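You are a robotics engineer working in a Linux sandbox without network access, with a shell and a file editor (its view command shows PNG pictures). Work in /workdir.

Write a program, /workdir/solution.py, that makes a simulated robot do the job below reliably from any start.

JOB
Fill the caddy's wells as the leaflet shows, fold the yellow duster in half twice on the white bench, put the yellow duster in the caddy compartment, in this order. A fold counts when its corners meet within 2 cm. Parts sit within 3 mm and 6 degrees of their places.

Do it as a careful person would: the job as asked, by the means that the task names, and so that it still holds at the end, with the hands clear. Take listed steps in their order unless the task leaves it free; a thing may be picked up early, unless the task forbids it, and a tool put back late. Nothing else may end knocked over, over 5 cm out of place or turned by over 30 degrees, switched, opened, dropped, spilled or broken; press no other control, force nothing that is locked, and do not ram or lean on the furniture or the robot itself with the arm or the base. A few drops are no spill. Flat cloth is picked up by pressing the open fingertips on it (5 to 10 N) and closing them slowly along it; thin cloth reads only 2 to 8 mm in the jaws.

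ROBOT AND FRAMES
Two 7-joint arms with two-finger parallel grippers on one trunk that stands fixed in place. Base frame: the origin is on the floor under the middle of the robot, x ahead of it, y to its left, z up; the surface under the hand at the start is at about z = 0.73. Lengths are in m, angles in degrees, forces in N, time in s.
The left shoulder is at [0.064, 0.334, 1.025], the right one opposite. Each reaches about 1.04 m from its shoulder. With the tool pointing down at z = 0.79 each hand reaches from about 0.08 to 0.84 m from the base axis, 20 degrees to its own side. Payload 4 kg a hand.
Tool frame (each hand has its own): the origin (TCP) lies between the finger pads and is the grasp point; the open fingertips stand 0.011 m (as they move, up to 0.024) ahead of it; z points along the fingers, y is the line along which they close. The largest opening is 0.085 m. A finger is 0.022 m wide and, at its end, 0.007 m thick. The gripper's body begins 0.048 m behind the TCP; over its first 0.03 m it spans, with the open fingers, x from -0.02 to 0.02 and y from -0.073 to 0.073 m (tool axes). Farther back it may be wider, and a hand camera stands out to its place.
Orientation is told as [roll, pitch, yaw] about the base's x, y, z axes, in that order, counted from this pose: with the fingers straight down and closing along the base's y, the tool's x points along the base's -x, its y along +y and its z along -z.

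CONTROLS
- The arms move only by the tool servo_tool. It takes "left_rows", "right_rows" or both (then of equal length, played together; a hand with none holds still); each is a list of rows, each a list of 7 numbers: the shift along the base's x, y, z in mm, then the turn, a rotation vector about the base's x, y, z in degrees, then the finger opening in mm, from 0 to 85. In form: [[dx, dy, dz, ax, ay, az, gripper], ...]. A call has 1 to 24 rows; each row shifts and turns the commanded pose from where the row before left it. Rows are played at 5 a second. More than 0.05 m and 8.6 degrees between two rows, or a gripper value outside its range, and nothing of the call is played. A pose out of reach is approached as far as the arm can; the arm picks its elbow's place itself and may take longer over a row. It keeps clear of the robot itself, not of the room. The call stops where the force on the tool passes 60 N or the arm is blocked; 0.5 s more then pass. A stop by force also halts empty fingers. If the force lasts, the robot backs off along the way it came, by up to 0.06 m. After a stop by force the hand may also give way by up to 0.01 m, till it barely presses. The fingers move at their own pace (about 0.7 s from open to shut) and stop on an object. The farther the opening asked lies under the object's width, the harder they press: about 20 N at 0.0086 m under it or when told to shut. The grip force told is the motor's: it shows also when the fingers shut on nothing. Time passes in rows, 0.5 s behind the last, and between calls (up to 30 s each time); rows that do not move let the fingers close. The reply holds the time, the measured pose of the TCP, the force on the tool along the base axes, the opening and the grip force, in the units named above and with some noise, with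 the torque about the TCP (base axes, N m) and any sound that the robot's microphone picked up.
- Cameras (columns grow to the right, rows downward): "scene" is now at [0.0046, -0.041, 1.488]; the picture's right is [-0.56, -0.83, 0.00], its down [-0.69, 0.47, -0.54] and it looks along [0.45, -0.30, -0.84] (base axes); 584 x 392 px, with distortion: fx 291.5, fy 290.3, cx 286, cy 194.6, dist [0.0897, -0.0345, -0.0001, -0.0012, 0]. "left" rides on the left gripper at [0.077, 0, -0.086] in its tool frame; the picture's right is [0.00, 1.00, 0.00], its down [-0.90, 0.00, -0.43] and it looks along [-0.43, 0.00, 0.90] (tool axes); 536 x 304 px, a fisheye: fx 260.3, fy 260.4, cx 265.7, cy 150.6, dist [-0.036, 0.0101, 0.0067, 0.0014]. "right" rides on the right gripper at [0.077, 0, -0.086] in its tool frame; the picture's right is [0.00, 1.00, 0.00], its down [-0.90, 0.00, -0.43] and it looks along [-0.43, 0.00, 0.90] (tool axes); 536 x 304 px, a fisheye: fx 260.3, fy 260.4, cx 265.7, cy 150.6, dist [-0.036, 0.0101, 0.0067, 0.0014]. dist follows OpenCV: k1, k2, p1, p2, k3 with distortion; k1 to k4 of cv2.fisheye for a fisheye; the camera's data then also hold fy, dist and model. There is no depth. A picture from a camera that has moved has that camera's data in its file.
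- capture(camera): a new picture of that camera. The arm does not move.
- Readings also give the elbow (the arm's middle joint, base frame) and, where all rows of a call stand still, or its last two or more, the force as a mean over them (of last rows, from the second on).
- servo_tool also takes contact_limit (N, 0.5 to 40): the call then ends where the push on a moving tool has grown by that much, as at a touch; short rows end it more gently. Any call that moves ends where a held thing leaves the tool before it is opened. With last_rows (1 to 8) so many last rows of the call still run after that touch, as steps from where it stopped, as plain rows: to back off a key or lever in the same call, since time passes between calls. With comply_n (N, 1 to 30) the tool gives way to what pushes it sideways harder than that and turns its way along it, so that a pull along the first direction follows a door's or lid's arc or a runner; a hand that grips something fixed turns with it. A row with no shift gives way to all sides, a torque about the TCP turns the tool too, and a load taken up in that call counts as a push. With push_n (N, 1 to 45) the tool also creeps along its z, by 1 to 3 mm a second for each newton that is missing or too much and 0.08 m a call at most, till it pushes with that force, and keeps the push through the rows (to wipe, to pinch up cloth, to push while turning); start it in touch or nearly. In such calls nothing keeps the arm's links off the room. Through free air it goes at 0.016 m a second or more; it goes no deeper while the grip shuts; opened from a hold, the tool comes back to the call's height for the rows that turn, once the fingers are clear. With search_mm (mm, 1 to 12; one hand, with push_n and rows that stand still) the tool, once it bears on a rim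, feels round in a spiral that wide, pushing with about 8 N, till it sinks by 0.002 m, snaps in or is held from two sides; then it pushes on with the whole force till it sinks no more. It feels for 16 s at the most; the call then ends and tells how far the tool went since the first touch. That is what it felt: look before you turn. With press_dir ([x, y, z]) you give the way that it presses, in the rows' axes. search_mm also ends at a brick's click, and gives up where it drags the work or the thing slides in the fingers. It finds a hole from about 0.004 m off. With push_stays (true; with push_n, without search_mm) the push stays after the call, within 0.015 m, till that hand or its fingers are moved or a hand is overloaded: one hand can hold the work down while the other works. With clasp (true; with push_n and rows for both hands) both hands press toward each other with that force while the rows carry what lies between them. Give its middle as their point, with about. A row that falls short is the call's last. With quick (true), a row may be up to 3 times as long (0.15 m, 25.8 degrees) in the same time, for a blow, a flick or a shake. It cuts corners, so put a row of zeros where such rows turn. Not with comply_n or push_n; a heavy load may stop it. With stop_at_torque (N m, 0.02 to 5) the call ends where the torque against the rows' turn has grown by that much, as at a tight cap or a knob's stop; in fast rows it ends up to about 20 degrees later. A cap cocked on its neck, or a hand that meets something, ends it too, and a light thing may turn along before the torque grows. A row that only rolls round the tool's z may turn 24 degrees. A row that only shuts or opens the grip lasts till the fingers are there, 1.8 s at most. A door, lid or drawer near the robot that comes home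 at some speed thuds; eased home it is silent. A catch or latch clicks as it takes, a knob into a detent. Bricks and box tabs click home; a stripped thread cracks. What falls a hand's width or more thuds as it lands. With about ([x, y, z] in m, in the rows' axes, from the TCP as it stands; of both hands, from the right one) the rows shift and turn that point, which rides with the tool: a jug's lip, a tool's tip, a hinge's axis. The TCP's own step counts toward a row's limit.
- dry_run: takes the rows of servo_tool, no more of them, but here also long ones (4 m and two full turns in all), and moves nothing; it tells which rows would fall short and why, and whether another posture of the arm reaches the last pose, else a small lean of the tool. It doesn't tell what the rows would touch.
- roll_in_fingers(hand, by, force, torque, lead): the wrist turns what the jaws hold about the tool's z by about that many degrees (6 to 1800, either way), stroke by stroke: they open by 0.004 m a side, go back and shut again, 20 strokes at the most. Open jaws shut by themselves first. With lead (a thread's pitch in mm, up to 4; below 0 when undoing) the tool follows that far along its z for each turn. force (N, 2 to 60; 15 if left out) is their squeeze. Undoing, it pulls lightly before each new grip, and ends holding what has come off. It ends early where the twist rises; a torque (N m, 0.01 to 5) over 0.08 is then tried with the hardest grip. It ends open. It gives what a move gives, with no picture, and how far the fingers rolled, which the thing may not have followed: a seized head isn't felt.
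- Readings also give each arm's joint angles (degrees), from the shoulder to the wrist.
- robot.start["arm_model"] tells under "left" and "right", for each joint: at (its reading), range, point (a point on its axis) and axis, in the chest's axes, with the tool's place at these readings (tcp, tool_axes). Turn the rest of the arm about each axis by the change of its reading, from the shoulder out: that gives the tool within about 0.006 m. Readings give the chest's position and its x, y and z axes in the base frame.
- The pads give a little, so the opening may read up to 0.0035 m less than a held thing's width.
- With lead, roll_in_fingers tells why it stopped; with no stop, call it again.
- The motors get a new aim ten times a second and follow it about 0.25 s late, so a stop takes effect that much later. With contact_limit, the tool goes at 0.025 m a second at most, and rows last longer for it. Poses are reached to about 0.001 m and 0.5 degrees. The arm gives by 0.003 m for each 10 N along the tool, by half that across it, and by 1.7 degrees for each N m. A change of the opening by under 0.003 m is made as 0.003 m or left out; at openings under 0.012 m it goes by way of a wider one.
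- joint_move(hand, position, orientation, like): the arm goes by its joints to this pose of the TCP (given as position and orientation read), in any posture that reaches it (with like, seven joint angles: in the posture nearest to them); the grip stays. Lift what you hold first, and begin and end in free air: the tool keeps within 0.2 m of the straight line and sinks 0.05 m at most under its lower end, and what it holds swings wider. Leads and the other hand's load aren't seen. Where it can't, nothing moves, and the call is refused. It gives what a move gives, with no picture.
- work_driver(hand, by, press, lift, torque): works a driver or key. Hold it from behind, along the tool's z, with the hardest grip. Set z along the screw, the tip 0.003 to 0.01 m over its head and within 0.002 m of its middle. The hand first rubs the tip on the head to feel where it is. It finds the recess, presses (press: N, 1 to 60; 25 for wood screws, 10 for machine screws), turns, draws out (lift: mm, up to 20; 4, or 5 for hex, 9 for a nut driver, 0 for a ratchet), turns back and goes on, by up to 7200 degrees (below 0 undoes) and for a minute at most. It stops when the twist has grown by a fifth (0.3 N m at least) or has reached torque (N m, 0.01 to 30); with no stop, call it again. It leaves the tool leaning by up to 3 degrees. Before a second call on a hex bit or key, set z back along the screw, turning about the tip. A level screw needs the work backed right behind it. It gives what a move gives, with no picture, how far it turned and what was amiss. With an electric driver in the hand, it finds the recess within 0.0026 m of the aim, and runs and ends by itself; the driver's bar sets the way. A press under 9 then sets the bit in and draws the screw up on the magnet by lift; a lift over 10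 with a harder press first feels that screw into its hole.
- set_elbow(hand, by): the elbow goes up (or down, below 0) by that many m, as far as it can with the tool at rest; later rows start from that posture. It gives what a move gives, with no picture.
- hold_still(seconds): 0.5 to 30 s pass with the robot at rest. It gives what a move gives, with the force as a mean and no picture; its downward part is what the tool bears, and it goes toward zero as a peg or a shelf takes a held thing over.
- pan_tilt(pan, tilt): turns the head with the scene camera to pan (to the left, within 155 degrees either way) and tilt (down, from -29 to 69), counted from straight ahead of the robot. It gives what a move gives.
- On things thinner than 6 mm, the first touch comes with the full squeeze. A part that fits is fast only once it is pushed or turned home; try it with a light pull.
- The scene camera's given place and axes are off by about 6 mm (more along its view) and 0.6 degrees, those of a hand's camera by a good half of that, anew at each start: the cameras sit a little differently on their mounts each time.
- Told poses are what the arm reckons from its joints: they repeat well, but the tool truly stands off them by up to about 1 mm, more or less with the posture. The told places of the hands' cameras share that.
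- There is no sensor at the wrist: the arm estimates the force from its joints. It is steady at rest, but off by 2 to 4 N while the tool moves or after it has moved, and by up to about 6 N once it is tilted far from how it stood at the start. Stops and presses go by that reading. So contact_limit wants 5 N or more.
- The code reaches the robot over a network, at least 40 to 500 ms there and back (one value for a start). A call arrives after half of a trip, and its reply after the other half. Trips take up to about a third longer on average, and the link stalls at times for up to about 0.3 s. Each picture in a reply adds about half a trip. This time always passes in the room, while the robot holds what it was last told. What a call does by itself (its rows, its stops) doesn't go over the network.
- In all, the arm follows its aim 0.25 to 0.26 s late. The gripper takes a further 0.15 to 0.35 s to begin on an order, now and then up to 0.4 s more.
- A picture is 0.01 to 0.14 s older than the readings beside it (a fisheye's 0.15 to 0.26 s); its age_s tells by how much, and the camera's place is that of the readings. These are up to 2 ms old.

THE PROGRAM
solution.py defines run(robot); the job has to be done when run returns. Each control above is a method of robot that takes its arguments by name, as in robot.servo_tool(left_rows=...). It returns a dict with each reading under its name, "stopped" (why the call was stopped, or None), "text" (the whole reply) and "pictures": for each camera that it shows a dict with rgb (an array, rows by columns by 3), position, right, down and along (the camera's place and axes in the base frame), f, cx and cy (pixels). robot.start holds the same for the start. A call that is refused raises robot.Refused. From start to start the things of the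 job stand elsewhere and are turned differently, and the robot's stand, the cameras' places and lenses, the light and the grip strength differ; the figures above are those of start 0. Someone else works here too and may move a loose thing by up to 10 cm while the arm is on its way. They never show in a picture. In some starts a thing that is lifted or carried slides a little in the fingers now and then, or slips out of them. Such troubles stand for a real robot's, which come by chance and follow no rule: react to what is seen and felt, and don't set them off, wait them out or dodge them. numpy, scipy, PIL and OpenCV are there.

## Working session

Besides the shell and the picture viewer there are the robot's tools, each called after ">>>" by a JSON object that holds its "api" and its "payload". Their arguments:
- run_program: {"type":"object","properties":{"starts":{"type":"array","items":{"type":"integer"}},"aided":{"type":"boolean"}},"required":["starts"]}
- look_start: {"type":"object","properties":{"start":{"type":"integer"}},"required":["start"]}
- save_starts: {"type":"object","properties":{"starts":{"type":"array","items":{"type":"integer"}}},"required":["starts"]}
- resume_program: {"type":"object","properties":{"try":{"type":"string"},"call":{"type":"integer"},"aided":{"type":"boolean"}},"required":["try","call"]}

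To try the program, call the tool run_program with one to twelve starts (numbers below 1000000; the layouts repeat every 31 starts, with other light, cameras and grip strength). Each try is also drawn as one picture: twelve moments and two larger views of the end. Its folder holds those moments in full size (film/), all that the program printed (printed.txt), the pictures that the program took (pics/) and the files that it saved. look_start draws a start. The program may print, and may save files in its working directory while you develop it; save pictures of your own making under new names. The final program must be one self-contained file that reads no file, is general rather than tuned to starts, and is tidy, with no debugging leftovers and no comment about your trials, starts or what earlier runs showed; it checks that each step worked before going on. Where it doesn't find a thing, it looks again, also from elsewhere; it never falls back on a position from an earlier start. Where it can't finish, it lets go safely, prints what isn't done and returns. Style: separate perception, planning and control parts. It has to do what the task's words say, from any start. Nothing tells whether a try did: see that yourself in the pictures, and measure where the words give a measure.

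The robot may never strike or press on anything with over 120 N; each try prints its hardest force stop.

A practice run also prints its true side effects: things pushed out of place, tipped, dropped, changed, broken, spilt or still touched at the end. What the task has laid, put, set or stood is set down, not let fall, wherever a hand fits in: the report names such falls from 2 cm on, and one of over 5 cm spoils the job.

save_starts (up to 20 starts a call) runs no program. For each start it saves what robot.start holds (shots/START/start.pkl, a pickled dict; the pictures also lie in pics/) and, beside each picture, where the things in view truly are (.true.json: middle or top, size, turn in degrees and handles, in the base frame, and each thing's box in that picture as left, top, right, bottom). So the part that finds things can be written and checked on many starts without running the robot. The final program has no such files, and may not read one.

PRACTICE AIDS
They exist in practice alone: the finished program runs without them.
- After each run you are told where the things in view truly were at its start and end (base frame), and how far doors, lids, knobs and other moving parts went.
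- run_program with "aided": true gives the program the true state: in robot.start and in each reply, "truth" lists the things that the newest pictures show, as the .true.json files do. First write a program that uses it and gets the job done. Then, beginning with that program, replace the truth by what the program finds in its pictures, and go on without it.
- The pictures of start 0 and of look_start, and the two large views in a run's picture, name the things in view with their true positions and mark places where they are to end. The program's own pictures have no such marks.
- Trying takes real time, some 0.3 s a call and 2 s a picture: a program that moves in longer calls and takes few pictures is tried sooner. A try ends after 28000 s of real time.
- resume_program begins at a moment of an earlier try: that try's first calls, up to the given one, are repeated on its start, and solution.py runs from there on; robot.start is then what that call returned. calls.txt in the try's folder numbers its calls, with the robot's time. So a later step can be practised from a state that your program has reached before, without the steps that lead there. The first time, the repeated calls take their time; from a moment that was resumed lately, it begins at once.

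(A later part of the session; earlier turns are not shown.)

>>> {"api": "run_program", "payload": {"starts": [718,722,724,725,726,728,729,731,736,713,714,715]}}

```text
start 718: the program ran to its end; ended at 816 s after 536 calls; force stops 0; side effects: none; picture: runs/056_start718/film.png
truly, at the start (base frame, m): wooden caddy middle [0.524, -0.027, 0.752], turned 52.0 degrees; green wax pot middle [0.4, 0.176, 0.761], turned -137.0 degrees; orange polish bottle middle [0.674, 0.102, 0.777], turned -123.0 degrees; blue polish bottle middle [0.454, 0.232, 0.777], turned -1.0 degrees; white swab tube middle [0.554, 0.341, 0.764], turned 157.0 degrees; red buffing brush middle [0.437, 0.125, 0.775], turned -113.0 degrees; yellow duster middle [0.723, -0.131, 0.73], its own corners [[0.54, -0.129, 0.731], [0.713, -0.308, 0.731], [0.897, -0.135, 0.731], [0.723, 0.045, 0.731]], 100% lying open; white bench top [0.689, 0.014, 0.73], turned -45.0 degrees; caddy compartment top [0.545, -0.043, 0.745], turned 52.0 degrees; polishing project board middle [0.479, 0.078, 0.734], turned -46.0 degrees; polishing kit leaflet middle [0.801, 0.169, 0.863], turned -45.0 degrees; light switch rocker middle [0.766, 0.342, 1.193], turned to 7.0 degrees (shut -7.0, open 7.0); door lever middle [0.538, 0.625, 1.021], turned to -0.0 degrees (shut 0.0, open 40.0)
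truly, at the end (base frame, m): wooden caddy middle [0.524, -0.027, 0.752], turned 52.0 degrees; green wax pot middle [0.397, -0.041, 0.769], turned 52.0 degrees; orange polish bottle middle [0.428, 0.0, 0.785], turned 53.0 degrees; blue polish bottle middle [0.458, 0.037, 0.785], turned 52.0 degrees; white swab tube middle [0.484, 0.073, 0.781], turned 53.0 degrees; red buffing brush middle [0.511, 0.106, 0.783], turned -74.0 degrees; yellow duster middle [0.542, -0.057, 0.75], its own corners [[0.455, -0.071, 0.748], [0.462, -0.074, 0.747], [0.464, -0.071, 0.746], [0.465, -0.071, 0.749]], 27% lying open; white bench top [0.689, 0.014, 0.73], turned -45.0 degrees; caddy compartment top [0.545, -0.042, 0.745], turned 52.0 degrees; door lever middle [0.538, 0.625, 1.021], turned to -0.0 degrees (shut 0.0, open 40.0); polishing project board middle [0.479, 0.079, 0.734], turned -46.0 degrees; light switch rocker middle [0.766, 0.342, 1.193], turned to 7.0 degrees (shut -7.0, open 7.0); door middle [0.334, 0.829, 0.999], turned to 0.0 degrees (shut 0.0, open 100.0)
truly, parts that move: light switch rocker turns from -7 (shut) to 7 (open) degrees: 7 at the start, 7 to 7 on the way, 7 at the end; door lever turns from 0 (shut) to 40 (open) degrees: -0 at the start, -0 to -0 on the way, -0 at the end; door turns from 0 (shut) to 100 (open) degrees: 0 at the start, 0 to 0 on the way, 0 at the end
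Done.

start 722: the program ran to its end; ended at 994 s after 530 calls; force stops 0; side effects: none; picture: runs/056_start722/film.png
truly, at the start (base frame, m): wooden caddy middle [0.359, -0.147, 0.752], turned -90.0 degrees; green wax pot middle [0.631, -0.03, 0.752], turned 121.0 degrees; orange polish bottle middle [0.544, -0.193, 0.777], turned -107.0 degrees; blue polish bottle middle [0.548, -0.304, 0.768], turned 176.0 degrees; white swab tube middle [0.49, -0.303, 0.764], turned 134.0 degrees; red buffing brush middle [0.547, 0.034, 0.766], turned 18.0 degrees; yellow duster middle [0.434, -0.493, 0.73], its own corners [[0.301, -0.368, 0.731], [0.306, -0.617, 0.731], [0.558, -0.614, 0.731], [0.553, -0.365, 0.731]], 100% lying open; white bench top [0.497, -0.327, 0.73], turned -90.0 degrees; caddy compartment top [0.333, -0.147, 0.745], turned -90.0 degrees; polishing project board middle [0.402, -0.147, 0.734], turned -90.0 degrees; polishing kit leaflet middle [0.686, -0.297, 0.863], turned -90.0 degrees; primer can middle [0.717, -0.627, 0.809], turned -105.0 degrees
truly, at the end (base frame, m): wooden caddy middle [0.359, -0.147, 0.752], turned -90.0 degrees; green wax pot middle [0.452, -0.056, 0.769], turned -89.0 degrees; orange polish bottle middle [0.451, -0.109, 0.785], turned -90.0 degrees; blue polish bottle middle [0.452, -0.157, 0.785], turned -89.0 degrees; white swab tube middle [0.451, -0.2, 0.781], turned -90.0 degrees; red buffing brush middle [0.451, -0.244, 0.783], turned -10.0 degrees; yellow duster middle [0.324, -0.159, 0.751], its own corners [[0.268, -0.226, 0.748], [0.273, -0.225, 0.746], [0.281, -0.222, 0.746], [0.274, -0.217, 0.749]], 27% lying open; white bench top [0.497, -0.327, 0.73], turned -90.0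 degrees; caddy compartment top [0.333, -0.147, 0.745], turned -90.0 degrees
truly, parts that move: door lever turns from 0 (shut) to 40 (open) degrees: -0 at the start, -0 to -0 on the way, -0 at the end
Done.

start 724: the program ran to its end; ended at 689 s after 444 calls; force stops 0; side effects: none; picture: runs/056_start724/film.png
truly, at the start (base frame, m): wooden caddy middle [0.47, 0.041, 0.752], turned -47.0 degrees; green wax pot middle [0.585, 0.163, 0.761], turned 26.0 degrees; orange polish bottle middle [0.525, 0.231, 0.777], turned -22.0 degrees; blue polish bottle middle [0.543, 0.332, 0.768], turned 9.0 degrees; white swab tube middle [0.689, 0.002, 0.765], turned -78.0 degrees; red buffing brush middle [0.73, 0.052, 0.766], turned 40.0 degrees; yellow duster middle [0.723, -0.131, 0.73], its own corners [[0.54, -0.129, 0.731], [0.713, -0.308, 0.731], [0.897, -0.135, 0.731], [0.723, 0.044, 0.73]], 100% lying open; white bench top [0.689, 0.014, 0.73], turned -45.0 degrees; caddy compartment top [0.451, 0.023, 0.745], turned -47.0 degrees; polishing project board middle [0.501, 0.07, 0.734], turned -47.0 degrees; polishing kit leaflet middle [0.801, 0.169, 0.863], turned -45.0 degrees; door lever middle [0.538, 0.625, 1.021], turned to -0.0 degrees (shut 0.0, open 40.0)
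truly, at the end (base frame, m): wooden caddy middle [0.47, 0.041, 0.752], turned -47.0 degrees; green wax pot middle [0.477, 0.17, 0.769], turned -48.0 degrees; orange polish bottle middle [0.513, 0.131, 0.785], turned -46.0 degrees; blue polish bottle middle [0.545, 0.096, 0.785], turned -48.0 degrees; white swab tube middle [0.574, 0.064, 0.781], turned -48.0 degrees; red buffing brush middle [0.603, 0.032, 0.783], turned 132.0 degrees; yellow duster middle [0.455, 0.011, 0.751], its own corners [[0.456, -0.076, 0.747], [0.459, -0.071, 0.746], [0.458, -0.068, 0.746], [0.457, -0.066, 0.749]], 26% lying open; white bench top [0.689, 0.014, 0.73], turned -45.0 degrees; caddy compartment top [0.451, 0.023, 0.745], turned -47.0 degrees; door lever middle [0.538, 0.625, 1.021], turned to -0.0 degrees (shut 0.0, open 40.0); light switch rocker middle [0.766, 0.342, 1.193], turned to 7.0 degrees (shut -7.0, open 7.0); polishing project board middle [0.501, 0.07, 0.734], turned -47.0 degrees; door middle [0.334, 0.829, 0.999], turned to 0.0 degrees (shut 0.0, open 100.0)
truly, parts that move: door lever turns from 0 (shut) to 40 (open) degrees: -0 at the start, -0 to -0 on the way, -0 at the end; door turns from 0 (shut) to 100 (open) degrees: 0 at the start, 0 to 0 on the way, 0 at the end; light switch rocker turns from -7 (shut) to 7 (open) degrees: 7 at the start, 7 to 7 on the way, 7 at the end
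Done.

start 725: the program ran to its end; ended at 836 s after 492 calls; force stops 0; side effects: none; picture: runs/056_start725/film.png
truly, at the start (base frame, m): wooden caddy middle [0.361, -0.156, 0.752], turned -86.0 degrees; green wax pot middle [0.54, -0.376, 0.752], turned 121.0 degrees; orange polish bottle middle [0.397, -0.323, 0.777], turned -166.0 degrees; blue polish bottle middle [0.558, -0.096, 0.777], turned -123.0 degrees; white swab tube middle [0.526, -0.252, 0.773], turned -177.0 degrees; red buffing brush middle [0.695, -0.056, 0.766], turned -179.0 degrees; yellow duster middle [0.418, -0.571, 0.73], its own corners [[0.281, -0.45, 0.731], [0.294, -0.699, 0.731], [0.546, -0.689, 0.731], [0.533, -0.44, 0.731]], 100% lying open; white bench top [0.497, -0.377, 0.73], turned -90.0 degrees; caddy compartment top [0.335, -0.158, 0.745], turned -86.0 degrees; door middle [0.822, 0.45, 0.999], turned to 0.0 degrees (shut 0.0, open 100.0); primer can middle [0.717, -0.677, 0.809], turned -105.0 degrees; door lever middle [0.822, 0.161, 1.021], turned to -0.0 degrees (shut 0.0, open 40.0); silicone tub middle [0.697, -0.857, 0.78], turned -76.0 degrees; polishing kit leaflet middle [0.686, -0.347, 0.863], turned -90.0 degrees
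truly, at the end (base frame, m): wooden caddy middle [0.361, -0.156, 0.752], turned -86.0 degrees; green wax pot middle [0.447, -0.058, 0.769], turned -87.0 degrees; orange polish bottle middle [0.451, -0.111, 0.785], turned -86.0 degrees; blue polish bottle middle [0.454, -0.159, 0.785], turned -85.0 degrees; white swab tube middle [0.457, -0.203, 0.781], turned -88.0 degrees; red buffing brush middle [0.461, -0.245, 0.783], turned 30.0 degrees; yellow duster middle [0.331, -0.168, 0.751], its own corners [[0.279, -0.237, 0.748], [0.282, -0.234, 0.747], [0.284, -0.23, 0.746], [0.284, -0.23, 0.749]], 26% lying open; white bench top [0.497, -0.377, 0.73], turned -90.0 degrees; caddy compartment top [0.335, -0.158, 0.745], turned -86.0 degrees
truly, parts that move: door turns from 0 (shut) to 100 (open) degrees: 0 at the start, 0 to 0 on the way, 0 at the end; door lever turns from 0 (shut) to 40 (open) degrees: -0 at the start, -0 to -0 on the way, -0 at the end; light switch rocker turns from -7 (shut) to 7 (open) degrees: 7 at the start, 7 to 7 on the way, 7 at the end
Done.

start 726: the program ran to its end; ended at 740 s after 512 calls; force stops 0; side effects: none; picture: runs/056_start726/film.png
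truly, at the start (base frame, m): wooden caddy middle [0.457, -0.042, 0.752], turned -37.0 degrees; green wax pot middle [0.618, 0.072, 0.761], turned 21.0 degrees; orange polish bottle middle [0.717, 0.004, 0.768], turned -50.0 degrees; blue polish bottle middle [0.511, 0.173, 0.777], turned -45.0 degrees; white swab tube middle [0.524, 0.262, 0.764], turned -98.0 degrees; red buffing brush middle [0.609, 0.258, 0.766], turned -169.0 degrees; yellow duster middle [0.74, -0.233, 0.73], its own corners [[0.558, -0.212, 0.731], [0.712, -0.408, 0.731], [0.912, -0.254, 0.731], [0.758, -0.058, 0.731]], 100% lying open; white bench top [0.689, -0.057, 0.73], turned -45.0 degrees; caddy compartment top [0.441, -0.063, 0.745], turned -37.0 degrees; polishing project board middle [0.494, 0.004, 0.734], turned -45.0 degrees; polishing kit leaflet middle [0.801, 0.098, 0.863], turned -45.0 degrees; door lever middle [0.538, 0.554, 1.021], turned to -0.0 degrees (shut 0.0, open 40.0)
truly, at the end (base frame, m): wooden caddy middle [0.457, -0.043, 0.752], turned -37.0 degrees; green wax pot middle [0.441, 0.085, 0.769], turned -38.0 degrees; orange polish bottle middle [0.482, 0.054, 0.785], turned -36.0 degrees; blue polish bottle middle [0.52, 0.025, 0.785], turned -37.0 degrees; white swab tube middle [0.556, -0.001, 0.781], turned -38.0 degrees; red buffing brush middle [0.59, -0.027, 0.783], turned 161.0 degrees; yellow duster middle [0.447, -0.075, 0.75], its own corners [[0.464, -0.16, 0.747], [0.467, -0.156, 0.747], [0.464, -0.152, 0.746], [0.464, -0.15, 0.749]], 26% lying open; white bench top [0.689, -0.057, 0.73], turned -45.0 degrees; caddy compartment top [0.441, -0.063, 0.745], turned -37.0 degrees; door lever middle [0.538, 0.554, 1.021], turned to -0.0 degrees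 (shut 0.0, open 40.0); polishing project board middle [0.494, 0.003, 0.734], turned -45.0 degrees; light switch rocker middle [0.766, 0.271, 1.193], turned to 7.0 degrees (shut -7.0, open 7.0)
truly, parts that move: door lever turns from 0 (shut) to 40 (open) degrees: -0 at the start, -0 to -0 on the way, -0 at the end; light switch rocker turns from -7 (shut) to 7 (open) degrees: 7 at the start, 7 to 7 on the way, 7 at the end
Done.

start 728: the program ran to its end; ended at 1021 s after 548 calls; force stops 0; side effects: none; picture: runs/056_start728/film.png
truly, at the start (base frame, m): wooden caddy middle [0.359, -0.147, 0.752], turned -90.0 degrees; green wax pot middle [0.605, -0.019, 0.752], turned -36.0 degrees; orange polish bottle middle [0.524, -0.181, 0.777], turned 101.0 degrees; blue polish bottle middle [0.529, 0.022, 0.768], turned 174.0 degrees; white swab tube middle [0.469, -0.312, 0.764], turned -154.0 degrees; red buffing brush middle [0.454, 0.012, 0.766], turned -55.0 degrees; yellow duster middle [0.419, -0.453, 0.73], its own corners [[0.291, -0.323, 0.731], [0.287, -0.572, 0.731], [0.539, -0.579, 0.731], [0.543, -0.329, 0.731]], 100% lying open; white bench top [0.497, -0.327, 0.73], turned -90.0 degrees; caddy compartment top [0.333, -0.147, 0.745], turned -90.0 degrees; polishing project board middle [0.402, -0.147, 0.734], turned -90.0 degrees; primer can middle [0.717, -0.627, 0.809], turned -105.0 degrees; polishing kit leaflet middle [0.686, -0.297, 0.863], turned -90.0 degrees; silicone tub middle [0.697, -0.807, 0.78], turned -76.0 degrees
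truly, at the end (base frame, m): wooden caddy middle [0.359, -0.147, 0.752], turned -90.0 degrees; green wax pot middle [0.451, -0.056, 0.769], turned -89.0 degrees; orange polish bottle middle [0.452, -0.109, 0.785], turned -91.0 degrees; blue polish bottle middle [0.452, -0.157, 0.785], turned -90.0 degrees; white swab tube middle [0.451, -0.2, 0.781], turned -91.0 degrees; red buffing brush middle [0.451, -0.243, 0.783], turned -84.0 degrees; yellow duster middle [0.324, -0.155, 0.751], its own corners [[0.273, -0.222, 0.748], [0.277, -0.227, 0.747], [0.278, -0.221, 0.746], [0.279, -0.216, 0.749]], 27% lying open; white bench top [0.497, -0.327, 0.73], turned -90.0 degrees; caddy compartment top [0.333, -0.147, 0.745], turned -90.0 degrees
truly, parts that move: door lever turns from 0 (shut) to 40 (open) degrees: -0 at the start, -0 to -0 on the way, -0 at the end
Done.

start 729: the program ran to its end; ended at 902 s after 554 calls; force stops 0; side effects: none; picture: runs/056_start729/film.png
truly, at the start (base frame, m): wooden caddy middle [0.482, 0.051, 0.752], turned -49.0 degrees; green wax pot middle [0.592, 0.264, 0.761], turned -133.0 degrees; orange polish bottle middle [0.727, 0.129, 0.777], turned 131.0 degrees; blue polish bottle middle [0.514, 0.272, 0.777], turned 147.0 degrees; white swab tube middle [0.588, 0.335, 0.743], turned -45.0 degrees; red buffing brush middle [0.613, 0.168, 0.775], turned 152.0 degrees; yellow duster middle [0.756, -0.168, 0.73], its own corners [[0.573, -0.18, 0.731], [0.76, -0.346, 0.731], [0.929, -0.159, 0.731], [0.743, 0.006, 0.731]], 100% lying open; white bench top [0.724, 0.049, 0.73], turned -45.0 degrees; caddy compartment top [0.463, 0.034, 0.745], turned -49.0 degrees; polishing project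 board middle [0.53, 0.11, 0.734], turned -45.0 degrees; light switch rocker middle [0.802, 0.377, 1.193], turned to 7.0 degrees (shut -7.0, open 7.0); door lever middle [0.573, 0.66, 1.021], turned to -0.0 degrees (shut 0.0, open 40.0)
truly, at the end (base frame, m): wooden caddy middle [0.482, 0.05, 0.752], turned -49.0 degrees; green wax pot middle [0.492, 0.179, 0.769], turned -49.0 degrees; orange polish bottle middle [0.526, 0.14, 0.785], turned -48.0 degrees; blue polish bottle middle [0.558, 0.103, 0.785], turned -49.0 degrees; white swab tube middle [0.587, 0.07, 0.781], turned -49.0 degrees; red buffing brush middle [0.615, 0.038, 0.783], turned 142.0 degrees; yellow duster middle [0.458, 0.021, 0.753], its own corners [[0.463, -0.067, 0.746], [0.459, -0.06, 0.746], [0.468, -0.053, 0.746], [0.457, -0.056, 0.748]], 26% lying open; white bench top [0.724, 0.049, 0.73], turned -45.0 degrees; caddy compartment top [0.463, 0.033, 0.745], turned -49.0 degrees; door middle [0.369, 0.864, 0.999], turned to 0.0 degrees (shut 0.0, open 100.0); door lever middle [0.573, 0.66, 1.021], turned to -0.0 degrees (shut 0.0, open 40.0)
truly, parts that move: light switch rocker turns from -7 (shut) to 7 (open) degrees: 7 at the start, 7 to 7 on the way, 7 at the end; door lever turns from 0 (shut) to 40 (open) degrees: -0 at the start, -0 to -0 on the way, -0 at the end; door turns from 0 (shut) to 100 (open) degrees: 0 at the start, 0 to 0 on the way, 0 at the end
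Done.

start 731: the program ran to its end; ended at 717 s after 430 calls; force stops 0; side effects: none; picture: runs/056_start731/film.png
truly, at the start (base frame, m): wooden caddy middle [0.409, 0.07, 0.752], turned -46.0 degrees; green wax pot middle [0.683, 0.08, 0.752], turned 112.0 degrees; orange polish bottle middle [0.57, 0.144, 0.777], turned -16.0 degrees; blue polish bottle middle [0.566, 0.379, 0.768], turned -81.0 degrees; white swab tube middle [0.508, 0.328, 0.764], turned -12.0 degrees; red buffing brush middle [0.463, 0.264, 0.775], turned 22.0 degrees; yellow duster middle [0.687, -0.095, 0.73], its own corners [[0.504, -0.093, 0.731], [0.678, -0.273, 0.731], [0.861, -0.099, 0.731], [0.688, 0.08, 0.73]], 100% lying open; white bench top [0.653, 0.049, 0.73], turned -45.0 degrees; caddy compartment top [0.39, 0.051, 0.745], turned -46.0 degrees; polishing project board middle [0.44, 0.099, 0.734], turned -46.0 degrees; light switch rocker middle [0.731, 0.377, 1.193], turned to 7.0 degrees (shut -7.0, open 7.0); polishing kit leaflet middle [0.766, 0.204, 0.863], turned -45.0 degrees; door lever middle [0.503, 0.66, 1.021], turned to -0.0 degrees (shut 0.0, open 40.0)
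truly, at the end (base frame, m): wooden caddy middle [0.408, 0.069, 0.752], turned -46.0 degrees; green wax pot middle [0.412, 0.197, 0.769], turned -47.0 degrees; orange polish bottle middle [0.448, 0.16, 0.785], turned -46.0 degrees; blue polish bottle middle [0.481, 0.126, 0.785], turned -45.0 degrees; white swab tube middle [0.513, 0.094, 0.781], turned -48.0 degrees; red buffing brush middle [0.542, 0.064, 0.783], turned 0.0 degrees; yellow duster middle [0.394, 0.038, 0.75], its own corners [[0.395, -0.049, 0.747], [0.399, -0.045, 0.747], [0.397, -0.041, 0.746], [0.395, -0.04, 0.749]], 26% lying open; white bench top [0.653, 0.049, 0.73], turned -45.0 degrees; caddy compartment top [0.39, 0.051, 0.745], turned -46.0 degrees; door lever middle [0.503, 0.66, 1.021], turned to -0.0 degrees (shut 0.0, open 40.0); polishing project board middle [0.44, 0.099, 0.734], turned -46.0 degrees; light switch rocker middle [0.731, 0.377, 1.193], turned to 7.0 degrees (shut -7.0, open 7.0)
truly, parts that move: light switch rocker turns from -7 (shut) to 7 (open) degrees: 7 at the start, 7 to 7 on the way, 7 at the end; door lever turns from 0 (shut) to 40 (open) degrees: -0 at the start, -0 to -0 on the way, -0 at the end
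Done.

start 736: the program ran to its end; ended at 643 s after 443 calls; force stops 0; side effects: none; picture: runs/056_start736/film.png
truly, at the start (base frame, m): wooden caddy middle [0.429, 0.079, 0.752], turned -45.0 degrees; green wax pot middle [0.49, 0.247, 0.761], turned -91.0 degrees; orange polish bottle middle [0.614, 0.113, 0.777], turned -127.0 degrees; blue polish bottle middle [0.66, 0.062, 0.769], turned 164.0 degrees; white swab tube middle [0.559, 0.352, 0.764], turned -96.0 degrees; red buffing brush middle [0.384, 0.262, 0.766], turned -133.0 degrees; yellow duster middle [0.687, -0.095, 0.73], its own corners [[0.504, -0.093, 0.731], [0.678, -0.273, 0.731], [0.861, -0.099, 0.731], [0.688, 0.08, 0.731]], 100% lying open; white bench top [0.653, 0.049, 0.73], turned -45.0 degrees; caddy compartment top [0.41, 0.061, 0.745], turned -45.0 degrees; light switch rocker middle [0.731, 0.377, 1.193], turned to 7.0 degrees (shut -7.0, open 7.0); polishing kit leaflet middle [0.766, 0.204, 0.863], turned -45.0 degrees; door lever middle [0.503, 0.66, 1.021], turned to -0.0 degrees (shut 0.0, open 40.0); polishing project board middle [0.459, 0.11, 0.734], turned -45.0 degrees
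truly, at the end (base frame, m): wooden caddy middle [0.429, 0.079, 0.752], turned -45.0 degrees; green wax pot middle [0.431, 0.208, 0.769], turned -46.0 degrees; orange polish bottle middle [0.468, 0.171, 0.785], turned -44.0 degrees; blue polish bottle middle [0.502, 0.137, 0.785], turned -46.0 degrees; white swab tube middle [0.532, 0.106, 0.781], turned -45.0 degrees; red buffing brush middle [0.562, 0.076, 0.783], turned -143.0 degrees; yellow duster middle [0.417, 0.051, 0.751], its own corners [[0.421, -0.038, 0.748], [0.422, -0.029, 0.747], [0.422, -0.026, 0.746], [0.421, -0.028, 0.749]], 26% lying open; white bench top [0.653, 0.049, 0.73], turned -45.0 degrees; caddy compartment top [0.41, 0.061, 0.745], turned -45.0 degrees; door lever middle [0.503, 0.66, 1.021], turned to -0.0 degrees (shut 0.0, open 40.0); polishing project board middle [0.459, 0.11, 0.734], turned -45.0 degrees; light switch rocker middle [0.731, 0.377, 1.193], turned to 7.0 degrees (shut -7.0, open 7.0)
truly, parts that move: light switch rocker turns from -7 (shut) to 7 (open) degrees: 7 at the start, 7 to 7 on the way, 7 at the end; door lever turns from 0 (shut) to 40 (open) degrees: -0 at the start, -0 to -0 on the way, -0 at the end
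Done.

start 713: the program ran to its end; ended at 814 s after 489 calls; force stops 0; side effects: none; picture: runs/056_start713/film.png
truly, at the start (base frame, m): wooden caddy middle [0.359, -0.197, 0.752], turned -90.0 degrees; green wax pot middle [0.449, -0.031, 0.752], turned -7.0 degrees; orange polish bottle middle [0.666, -0.066, 0.768], turned 56.0 degrees; blue polish bottle middle [0.438, -0.352, 0.768], turned -85.0 degrees; white swab tube middle [0.556, -0.043, 0.764], turned -9.0 degrees; red buffing brush middle [0.605, -0.05, 0.766], turned -137.0 degrees; yellow duster middle [0.425, -0.558, 0.73], its own corners [[0.308, -0.417, 0.731], [0.284, -0.665, 0.731], [0.535, -0.692, 0.731], [0.559, -0.444, 0.731]], 100% lying open; white bench top [0.497, -0.377, 0.73], turned -90.0 degrees; caddy compartment top [0.333, -0.197, 0.745], turned -90.0 degrees; door middle [0.822, 0.45, 0.999], turned to 0.0 degrees (shut 0.0, open 100.0); primer can middle [0.717, -0.677, 0.809], turned -105.0 degrees; door lever middle [0.822, 0.161, 1.021], turned to -0.0 degrees (shut 0.0, open 40.0); polishing kit leaflet middle [0.686, -0.347, 0.863], turned -90.0 degrees
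truly, at the end (base frame, m): wooden caddy middle [0.359, -0.197, 0.752], turned -90.0 degrees; green wax pot middle [0.451, -0.107, 0.769], turned -89.0 degrees; orange polish bottle middle [0.451, -0.159, 0.785], turned -89.0 degrees; blue polish bottle middle [0.452, -0.207, 0.785], turned -90.0 degrees; white swab tube middle [0.452, -0.252, 0.781], turned -91.0 degrees; red buffing brush middle [0.45, -0.293, 0.783], turned -137.0 degrees; yellow duster middle [0.326, -0.205, 0.753], its own corners [[0.266, -0.27, 0.746], [0.273, -0.272, 0.746], [0.285, -0.27, 0.746], [0.273, -0.26, 0.748]], 25% lying open; white bench top [0.497, -0.377, 0.73], turned -90.0 degrees; caddy compartment top [0.333, -0.197, 0.745], turned -90.0 degrees
truly, parts that move: door turns from 0 (shut) to 100 (open) degrees: 0 at the start, 0 to 0 on the way, 0 at the end; door lever turns from 0 (shut) to 40 (open) degrees: -0 at the start, -0 to -0 on the way, -0 at the end; light switch rocker turns from -7 (shut) to 7 (open) degrees: 7 at the start, 7 to 7 on the way, 7 at the end
Done.

start 714: the program ran to its end; ended at 826 s after 508 calls; force stops 0; side effects: none; picture: runs/056_start714/film.png
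truly, at the start (base frame, m): wooden caddy middle [0.352, -0.287, 0.752], turned 88.0 degrees; green wax pot middle [0.541, -0.376, 0.752], turned 41.0 degrees; orange polish bottle middle [0.411, -0.096, 0.777], turned -179.0 degrees; blue polish bottle middle [0.642, -0.033, 0.768], turned 83.0 degrees; white swab tube middle [0.521, -0.048, 0.764], turned -32.0 degrees; red buffing brush middle [0.354, -0.093, 0.775], turned -44.0 degrees; yellow duster middle [0.419, -0.503, 0.73], its own corners [[0.291, -0.373, 0.731], [0.287, -0.622, 0.731], [0.539, -0.629, 0.731], [0.543, -0.379, 0.73]], 100% lying open; white bench top [0.497, -0.377, 0.73], turned -90.0 degrees; caddy compartment top [0.378, -0.288, 0.745], turned 88.0 degrees; polishing project board middle [0.385, -0.198, 0.734], turned -88.0 degrees; polishing kit leaflet middle [0.686, -0.347, 0.863], turned -90.0 degrees
truly, at the end (base frame, m): wooden caddy middle [0.352, -0.287, 0.752], turned 88.0 degrees; green wax pot middle [0.257, -0.373, 0.769], turned 90.0 degrees; orange polish bottle middle [0.259, -0.321, 0.785], turned 88.0 degrees; blue polish bottle middle [0.26, -0.274, 0.785], turned 89.0 degrees; white swab tube middle [0.262, -0.23, 0.781], turned 87.0 degrees; red buffing brush middle [0.263, -0.187, 0.783], turned -54.0 degrees; yellow duster middle [0.385, -0.301, 0.751], its own corners [[0.326, -0.364, 0.748], [0.328, -0.361, 0.747], [0.329, -0.359, 0.746], [0.33, -0.356, 0.749]], 26% lying open; white bench top [0.497, -0.377, 0.73], turned -90.0 degrees; caddy compartment top [0.378, -0.288, 0.745], turned 88.0 degrees
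truly, parts that move: door lever turns from 0 (shut) to 40 (open) degrees: -0 at the start, -0 to -0 on the way, -0 at the end
Done.

start 715: the program ran to its end; ended at 679 s after 468 calls; force stops 0; side effects: none; picture: runs/056_start715/film.png
truly, at the start (base frame, m): wooden caddy middle [0.429, 0.079, 0.752], turned -45.0 degrees; green wax pot middle [0.595, 0.13, 0.761], turned 44.0 degrees; orange polish bottle middle [0.691, 0.091, 0.769], turned 111.0 degrees; blue polish bottle middle [0.387, 0.252, 0.768], turned -53.0 degrees; white swab tube middle [0.528, 0.381, 0.764], turned 61.0 degrees; red buffing brush middle [0.641, 0.055, 0.766], turned 117.0 degrees; yellow duster middle [0.687, -0.095, 0.73], its own corners [[0.504, -0.093, 0.731], [0.678, -0.273, 0.731], [0.861, -0.099, 0.731], [0.688, 0.08, 0.73]], 100% lying open; white bench top [0.653, 0.049, 0.73], turned -45.0 degrees; caddy compartment top [0.41, 0.061, 0.745], turned -45.0 degrees; light switch rocker middle [0.731, 0.377, 1.193], turned to 7.0 degrees (shut -7.0, open 7.0); polishing project board middle [0.459, 0.11, 0.734], turned -45.0 degrees; polishing kit leaflet middle [0.766, 0.204, 0.863], turned -45.0 degrees; door lever middle [0.503, 0.66, 1.021], turned to -0.0 degrees (shut 0.0, open 40.0)
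truly, at the end (base frame, m): wooden caddy middle [0.429, 0.079, 0.752], turned -45.0 degrees; green wax pot middle [0.43, 0.207, 0.769], turned -44.0 degrees; orange polish bottle middle [0.466, 0.17, 0.785], turned -45.0 degrees; blue polish bottle middle [0.501, 0.136, 0.785], turned -44.0 degrees; white swab tube middle [0.533, 0.106, 0.781], turned -45.0 degrees; red buffing brush middle [0.562, 0.076, 0.783], turned 116.0 degrees; yellow duster middle [0.415, 0.048, 0.751], its own corners [[0.42, -0.039, 0.747], [0.423, -0.033, 0.746], [0.422, -0.031, 0.746], [0.419, -0.028, 0.749]], 27% lying open; white bench top [0.653, 0.049, 0.73], turned -45.0 degrees; caddy compartment top [0.41, 0.061, 0.745], turned -45.0 degrees; door lever middle [0.503, 0.66, 1.021], turned to -0.0 degrees (shut 0.0, open 40.0); polishing project board middle [0.459, 0.11, 0.734], turned -45.0 degrees; light switch rocker middle [0.731, 0.377, 1.193], turned to 7.0 degrees (shut -7.0, open 7.0)
truly, parts that move: light switch rocker turns from -7 (shut) to 7 (open) degrees: 7 at the start, 7 to 7 on the way, 7 at the end; door lever turns from 0 (shut) to 40 (open) degrees: -0 at the start, -0 to -0 on the way, -0 at the end
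Done.
```

```bash
cd /workdir && ls runs/056_start713 runs/056_start713/film | head -40; cat tmp/g1.py; cat tmp/f3.py | head -60
```

```text
runs/056_start713:
calls.txt
film
film.png
pics
printed.txt
solution.py

runs/056_start713/film:
00_0s.png
01_38s.png
02_71s.png
03_99s.png
04_139s.png
05_198s.png
06_275s.png
07_381s.png
08_524s.png
09_619s.png
10_729s.png
11_814s.png
import glob,re,sys,numpy as np
def corners(l): return np.array([list(map(int,m.split())) for m in re.findall(r'\((-?\d+ -?\d+ -?\d+)\)',l)])
rows=[]
for f in sorted(sum([glob.glob('runs/%s_*/log.txt'%r) for r in sys.argv[1:]],[])):
    L=open(f).read().split('\n'); g=lambda t:next((l for l in L[::-1] if 'REL '+t+' ' in l),None)
    if not g('swung') or 'not seen' in g('swung') or 'not seen' in g('fold1'): continue
    c0,c1,c2=corners(g('pinched')),corners(g('fold1')),corners(g('swung'))
    far=np.argsort(c0[:,0])[2:]; near=np.argsort(c0[:,0])[:2]
    fl,fr=far[np.argsort(-c0[far,1])]; nl,nr=near[np.argsort(-c0[near,1])]
    pin=re.search(r'\[(.*)\]',g('pinched'))[1]
    r=np.r_[(c1[fl]-c1[nl])[:2],(c1[fr]-c1[nr])[:2],(c2[fl]-c2[nl])[:2],(c2[fr]-c2[nr])[:2]]; rows.append(r)
    print(f[5:17],pin,'| fold1 far-near L',r[:2],'R',r[2:4],'| swung L',r[4:6],'R',r[6:])
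print(np.mean(rows,0).round(1),np.std(rows,0).round(1))
from plan import *
import re
def corners(l): return np.array([list(map(int,m.split())) for m in re.findall(r'\((-?\d+ -?\d+ -?\d+)\)',l)])
for run in sys.argv[1:]:
  for s in starts_of(run):
    L=open(f'runs/{run}_start{s}/log.txt').read().split('\n'); g=lambda t:next((l for l in L if 'REL '+t+' ' in l),None)
    if not g('fold2') or not g('laid2'): continue
    a,b,c0=corners(g('laid2')),corners(g('fold2')),corners(g('clamped')); t=float(g('laid2').split()[0]); top=np.argsort(c0[:,0])[:2]; bot=np.argsort(c0[:,0])[2:]
    for f in sorted(glob.glob(f'runs/{run}_start{s}/v_*right.pkl'))[::-1]:
        d=pickle.load(open(f,'rb'))
        if abs(d['time']-t)<.06: break
    P=Pose(*d['tool']); B=tframe(tab.truth(s%31)['white bench']); z=P.R[:,2]@B.R
    fc=next(l for l in L if 'FACES' in l); ask=re.search(r', (\d+)\)',fc)[1]
    print(run,s,'ask',ask,'dip %d'%np.degrees(np.arctan2(-z[2],-z[0])),'side %d'%np.degrees(np.arcsin(z[1])),'low %.1f'%((lowest(P,.003)-.73)*1000),'d %.3f'%length(shoulder_to_wrist('right',moved(P,B.R[:,0]*.04))),
      'grip',-304-c0[top,0].mean(),'w',next(l for l in L if 'CLAMP ' in l).split()[2][:3],'h',a[top,2],'shift',(b-a)[top,0],'over',(b[top].mean(0)-b[bot].mean(0))[:2],'bot',(b-c0)[bot,1].mean(),g('fold2').split('max')[1])
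```

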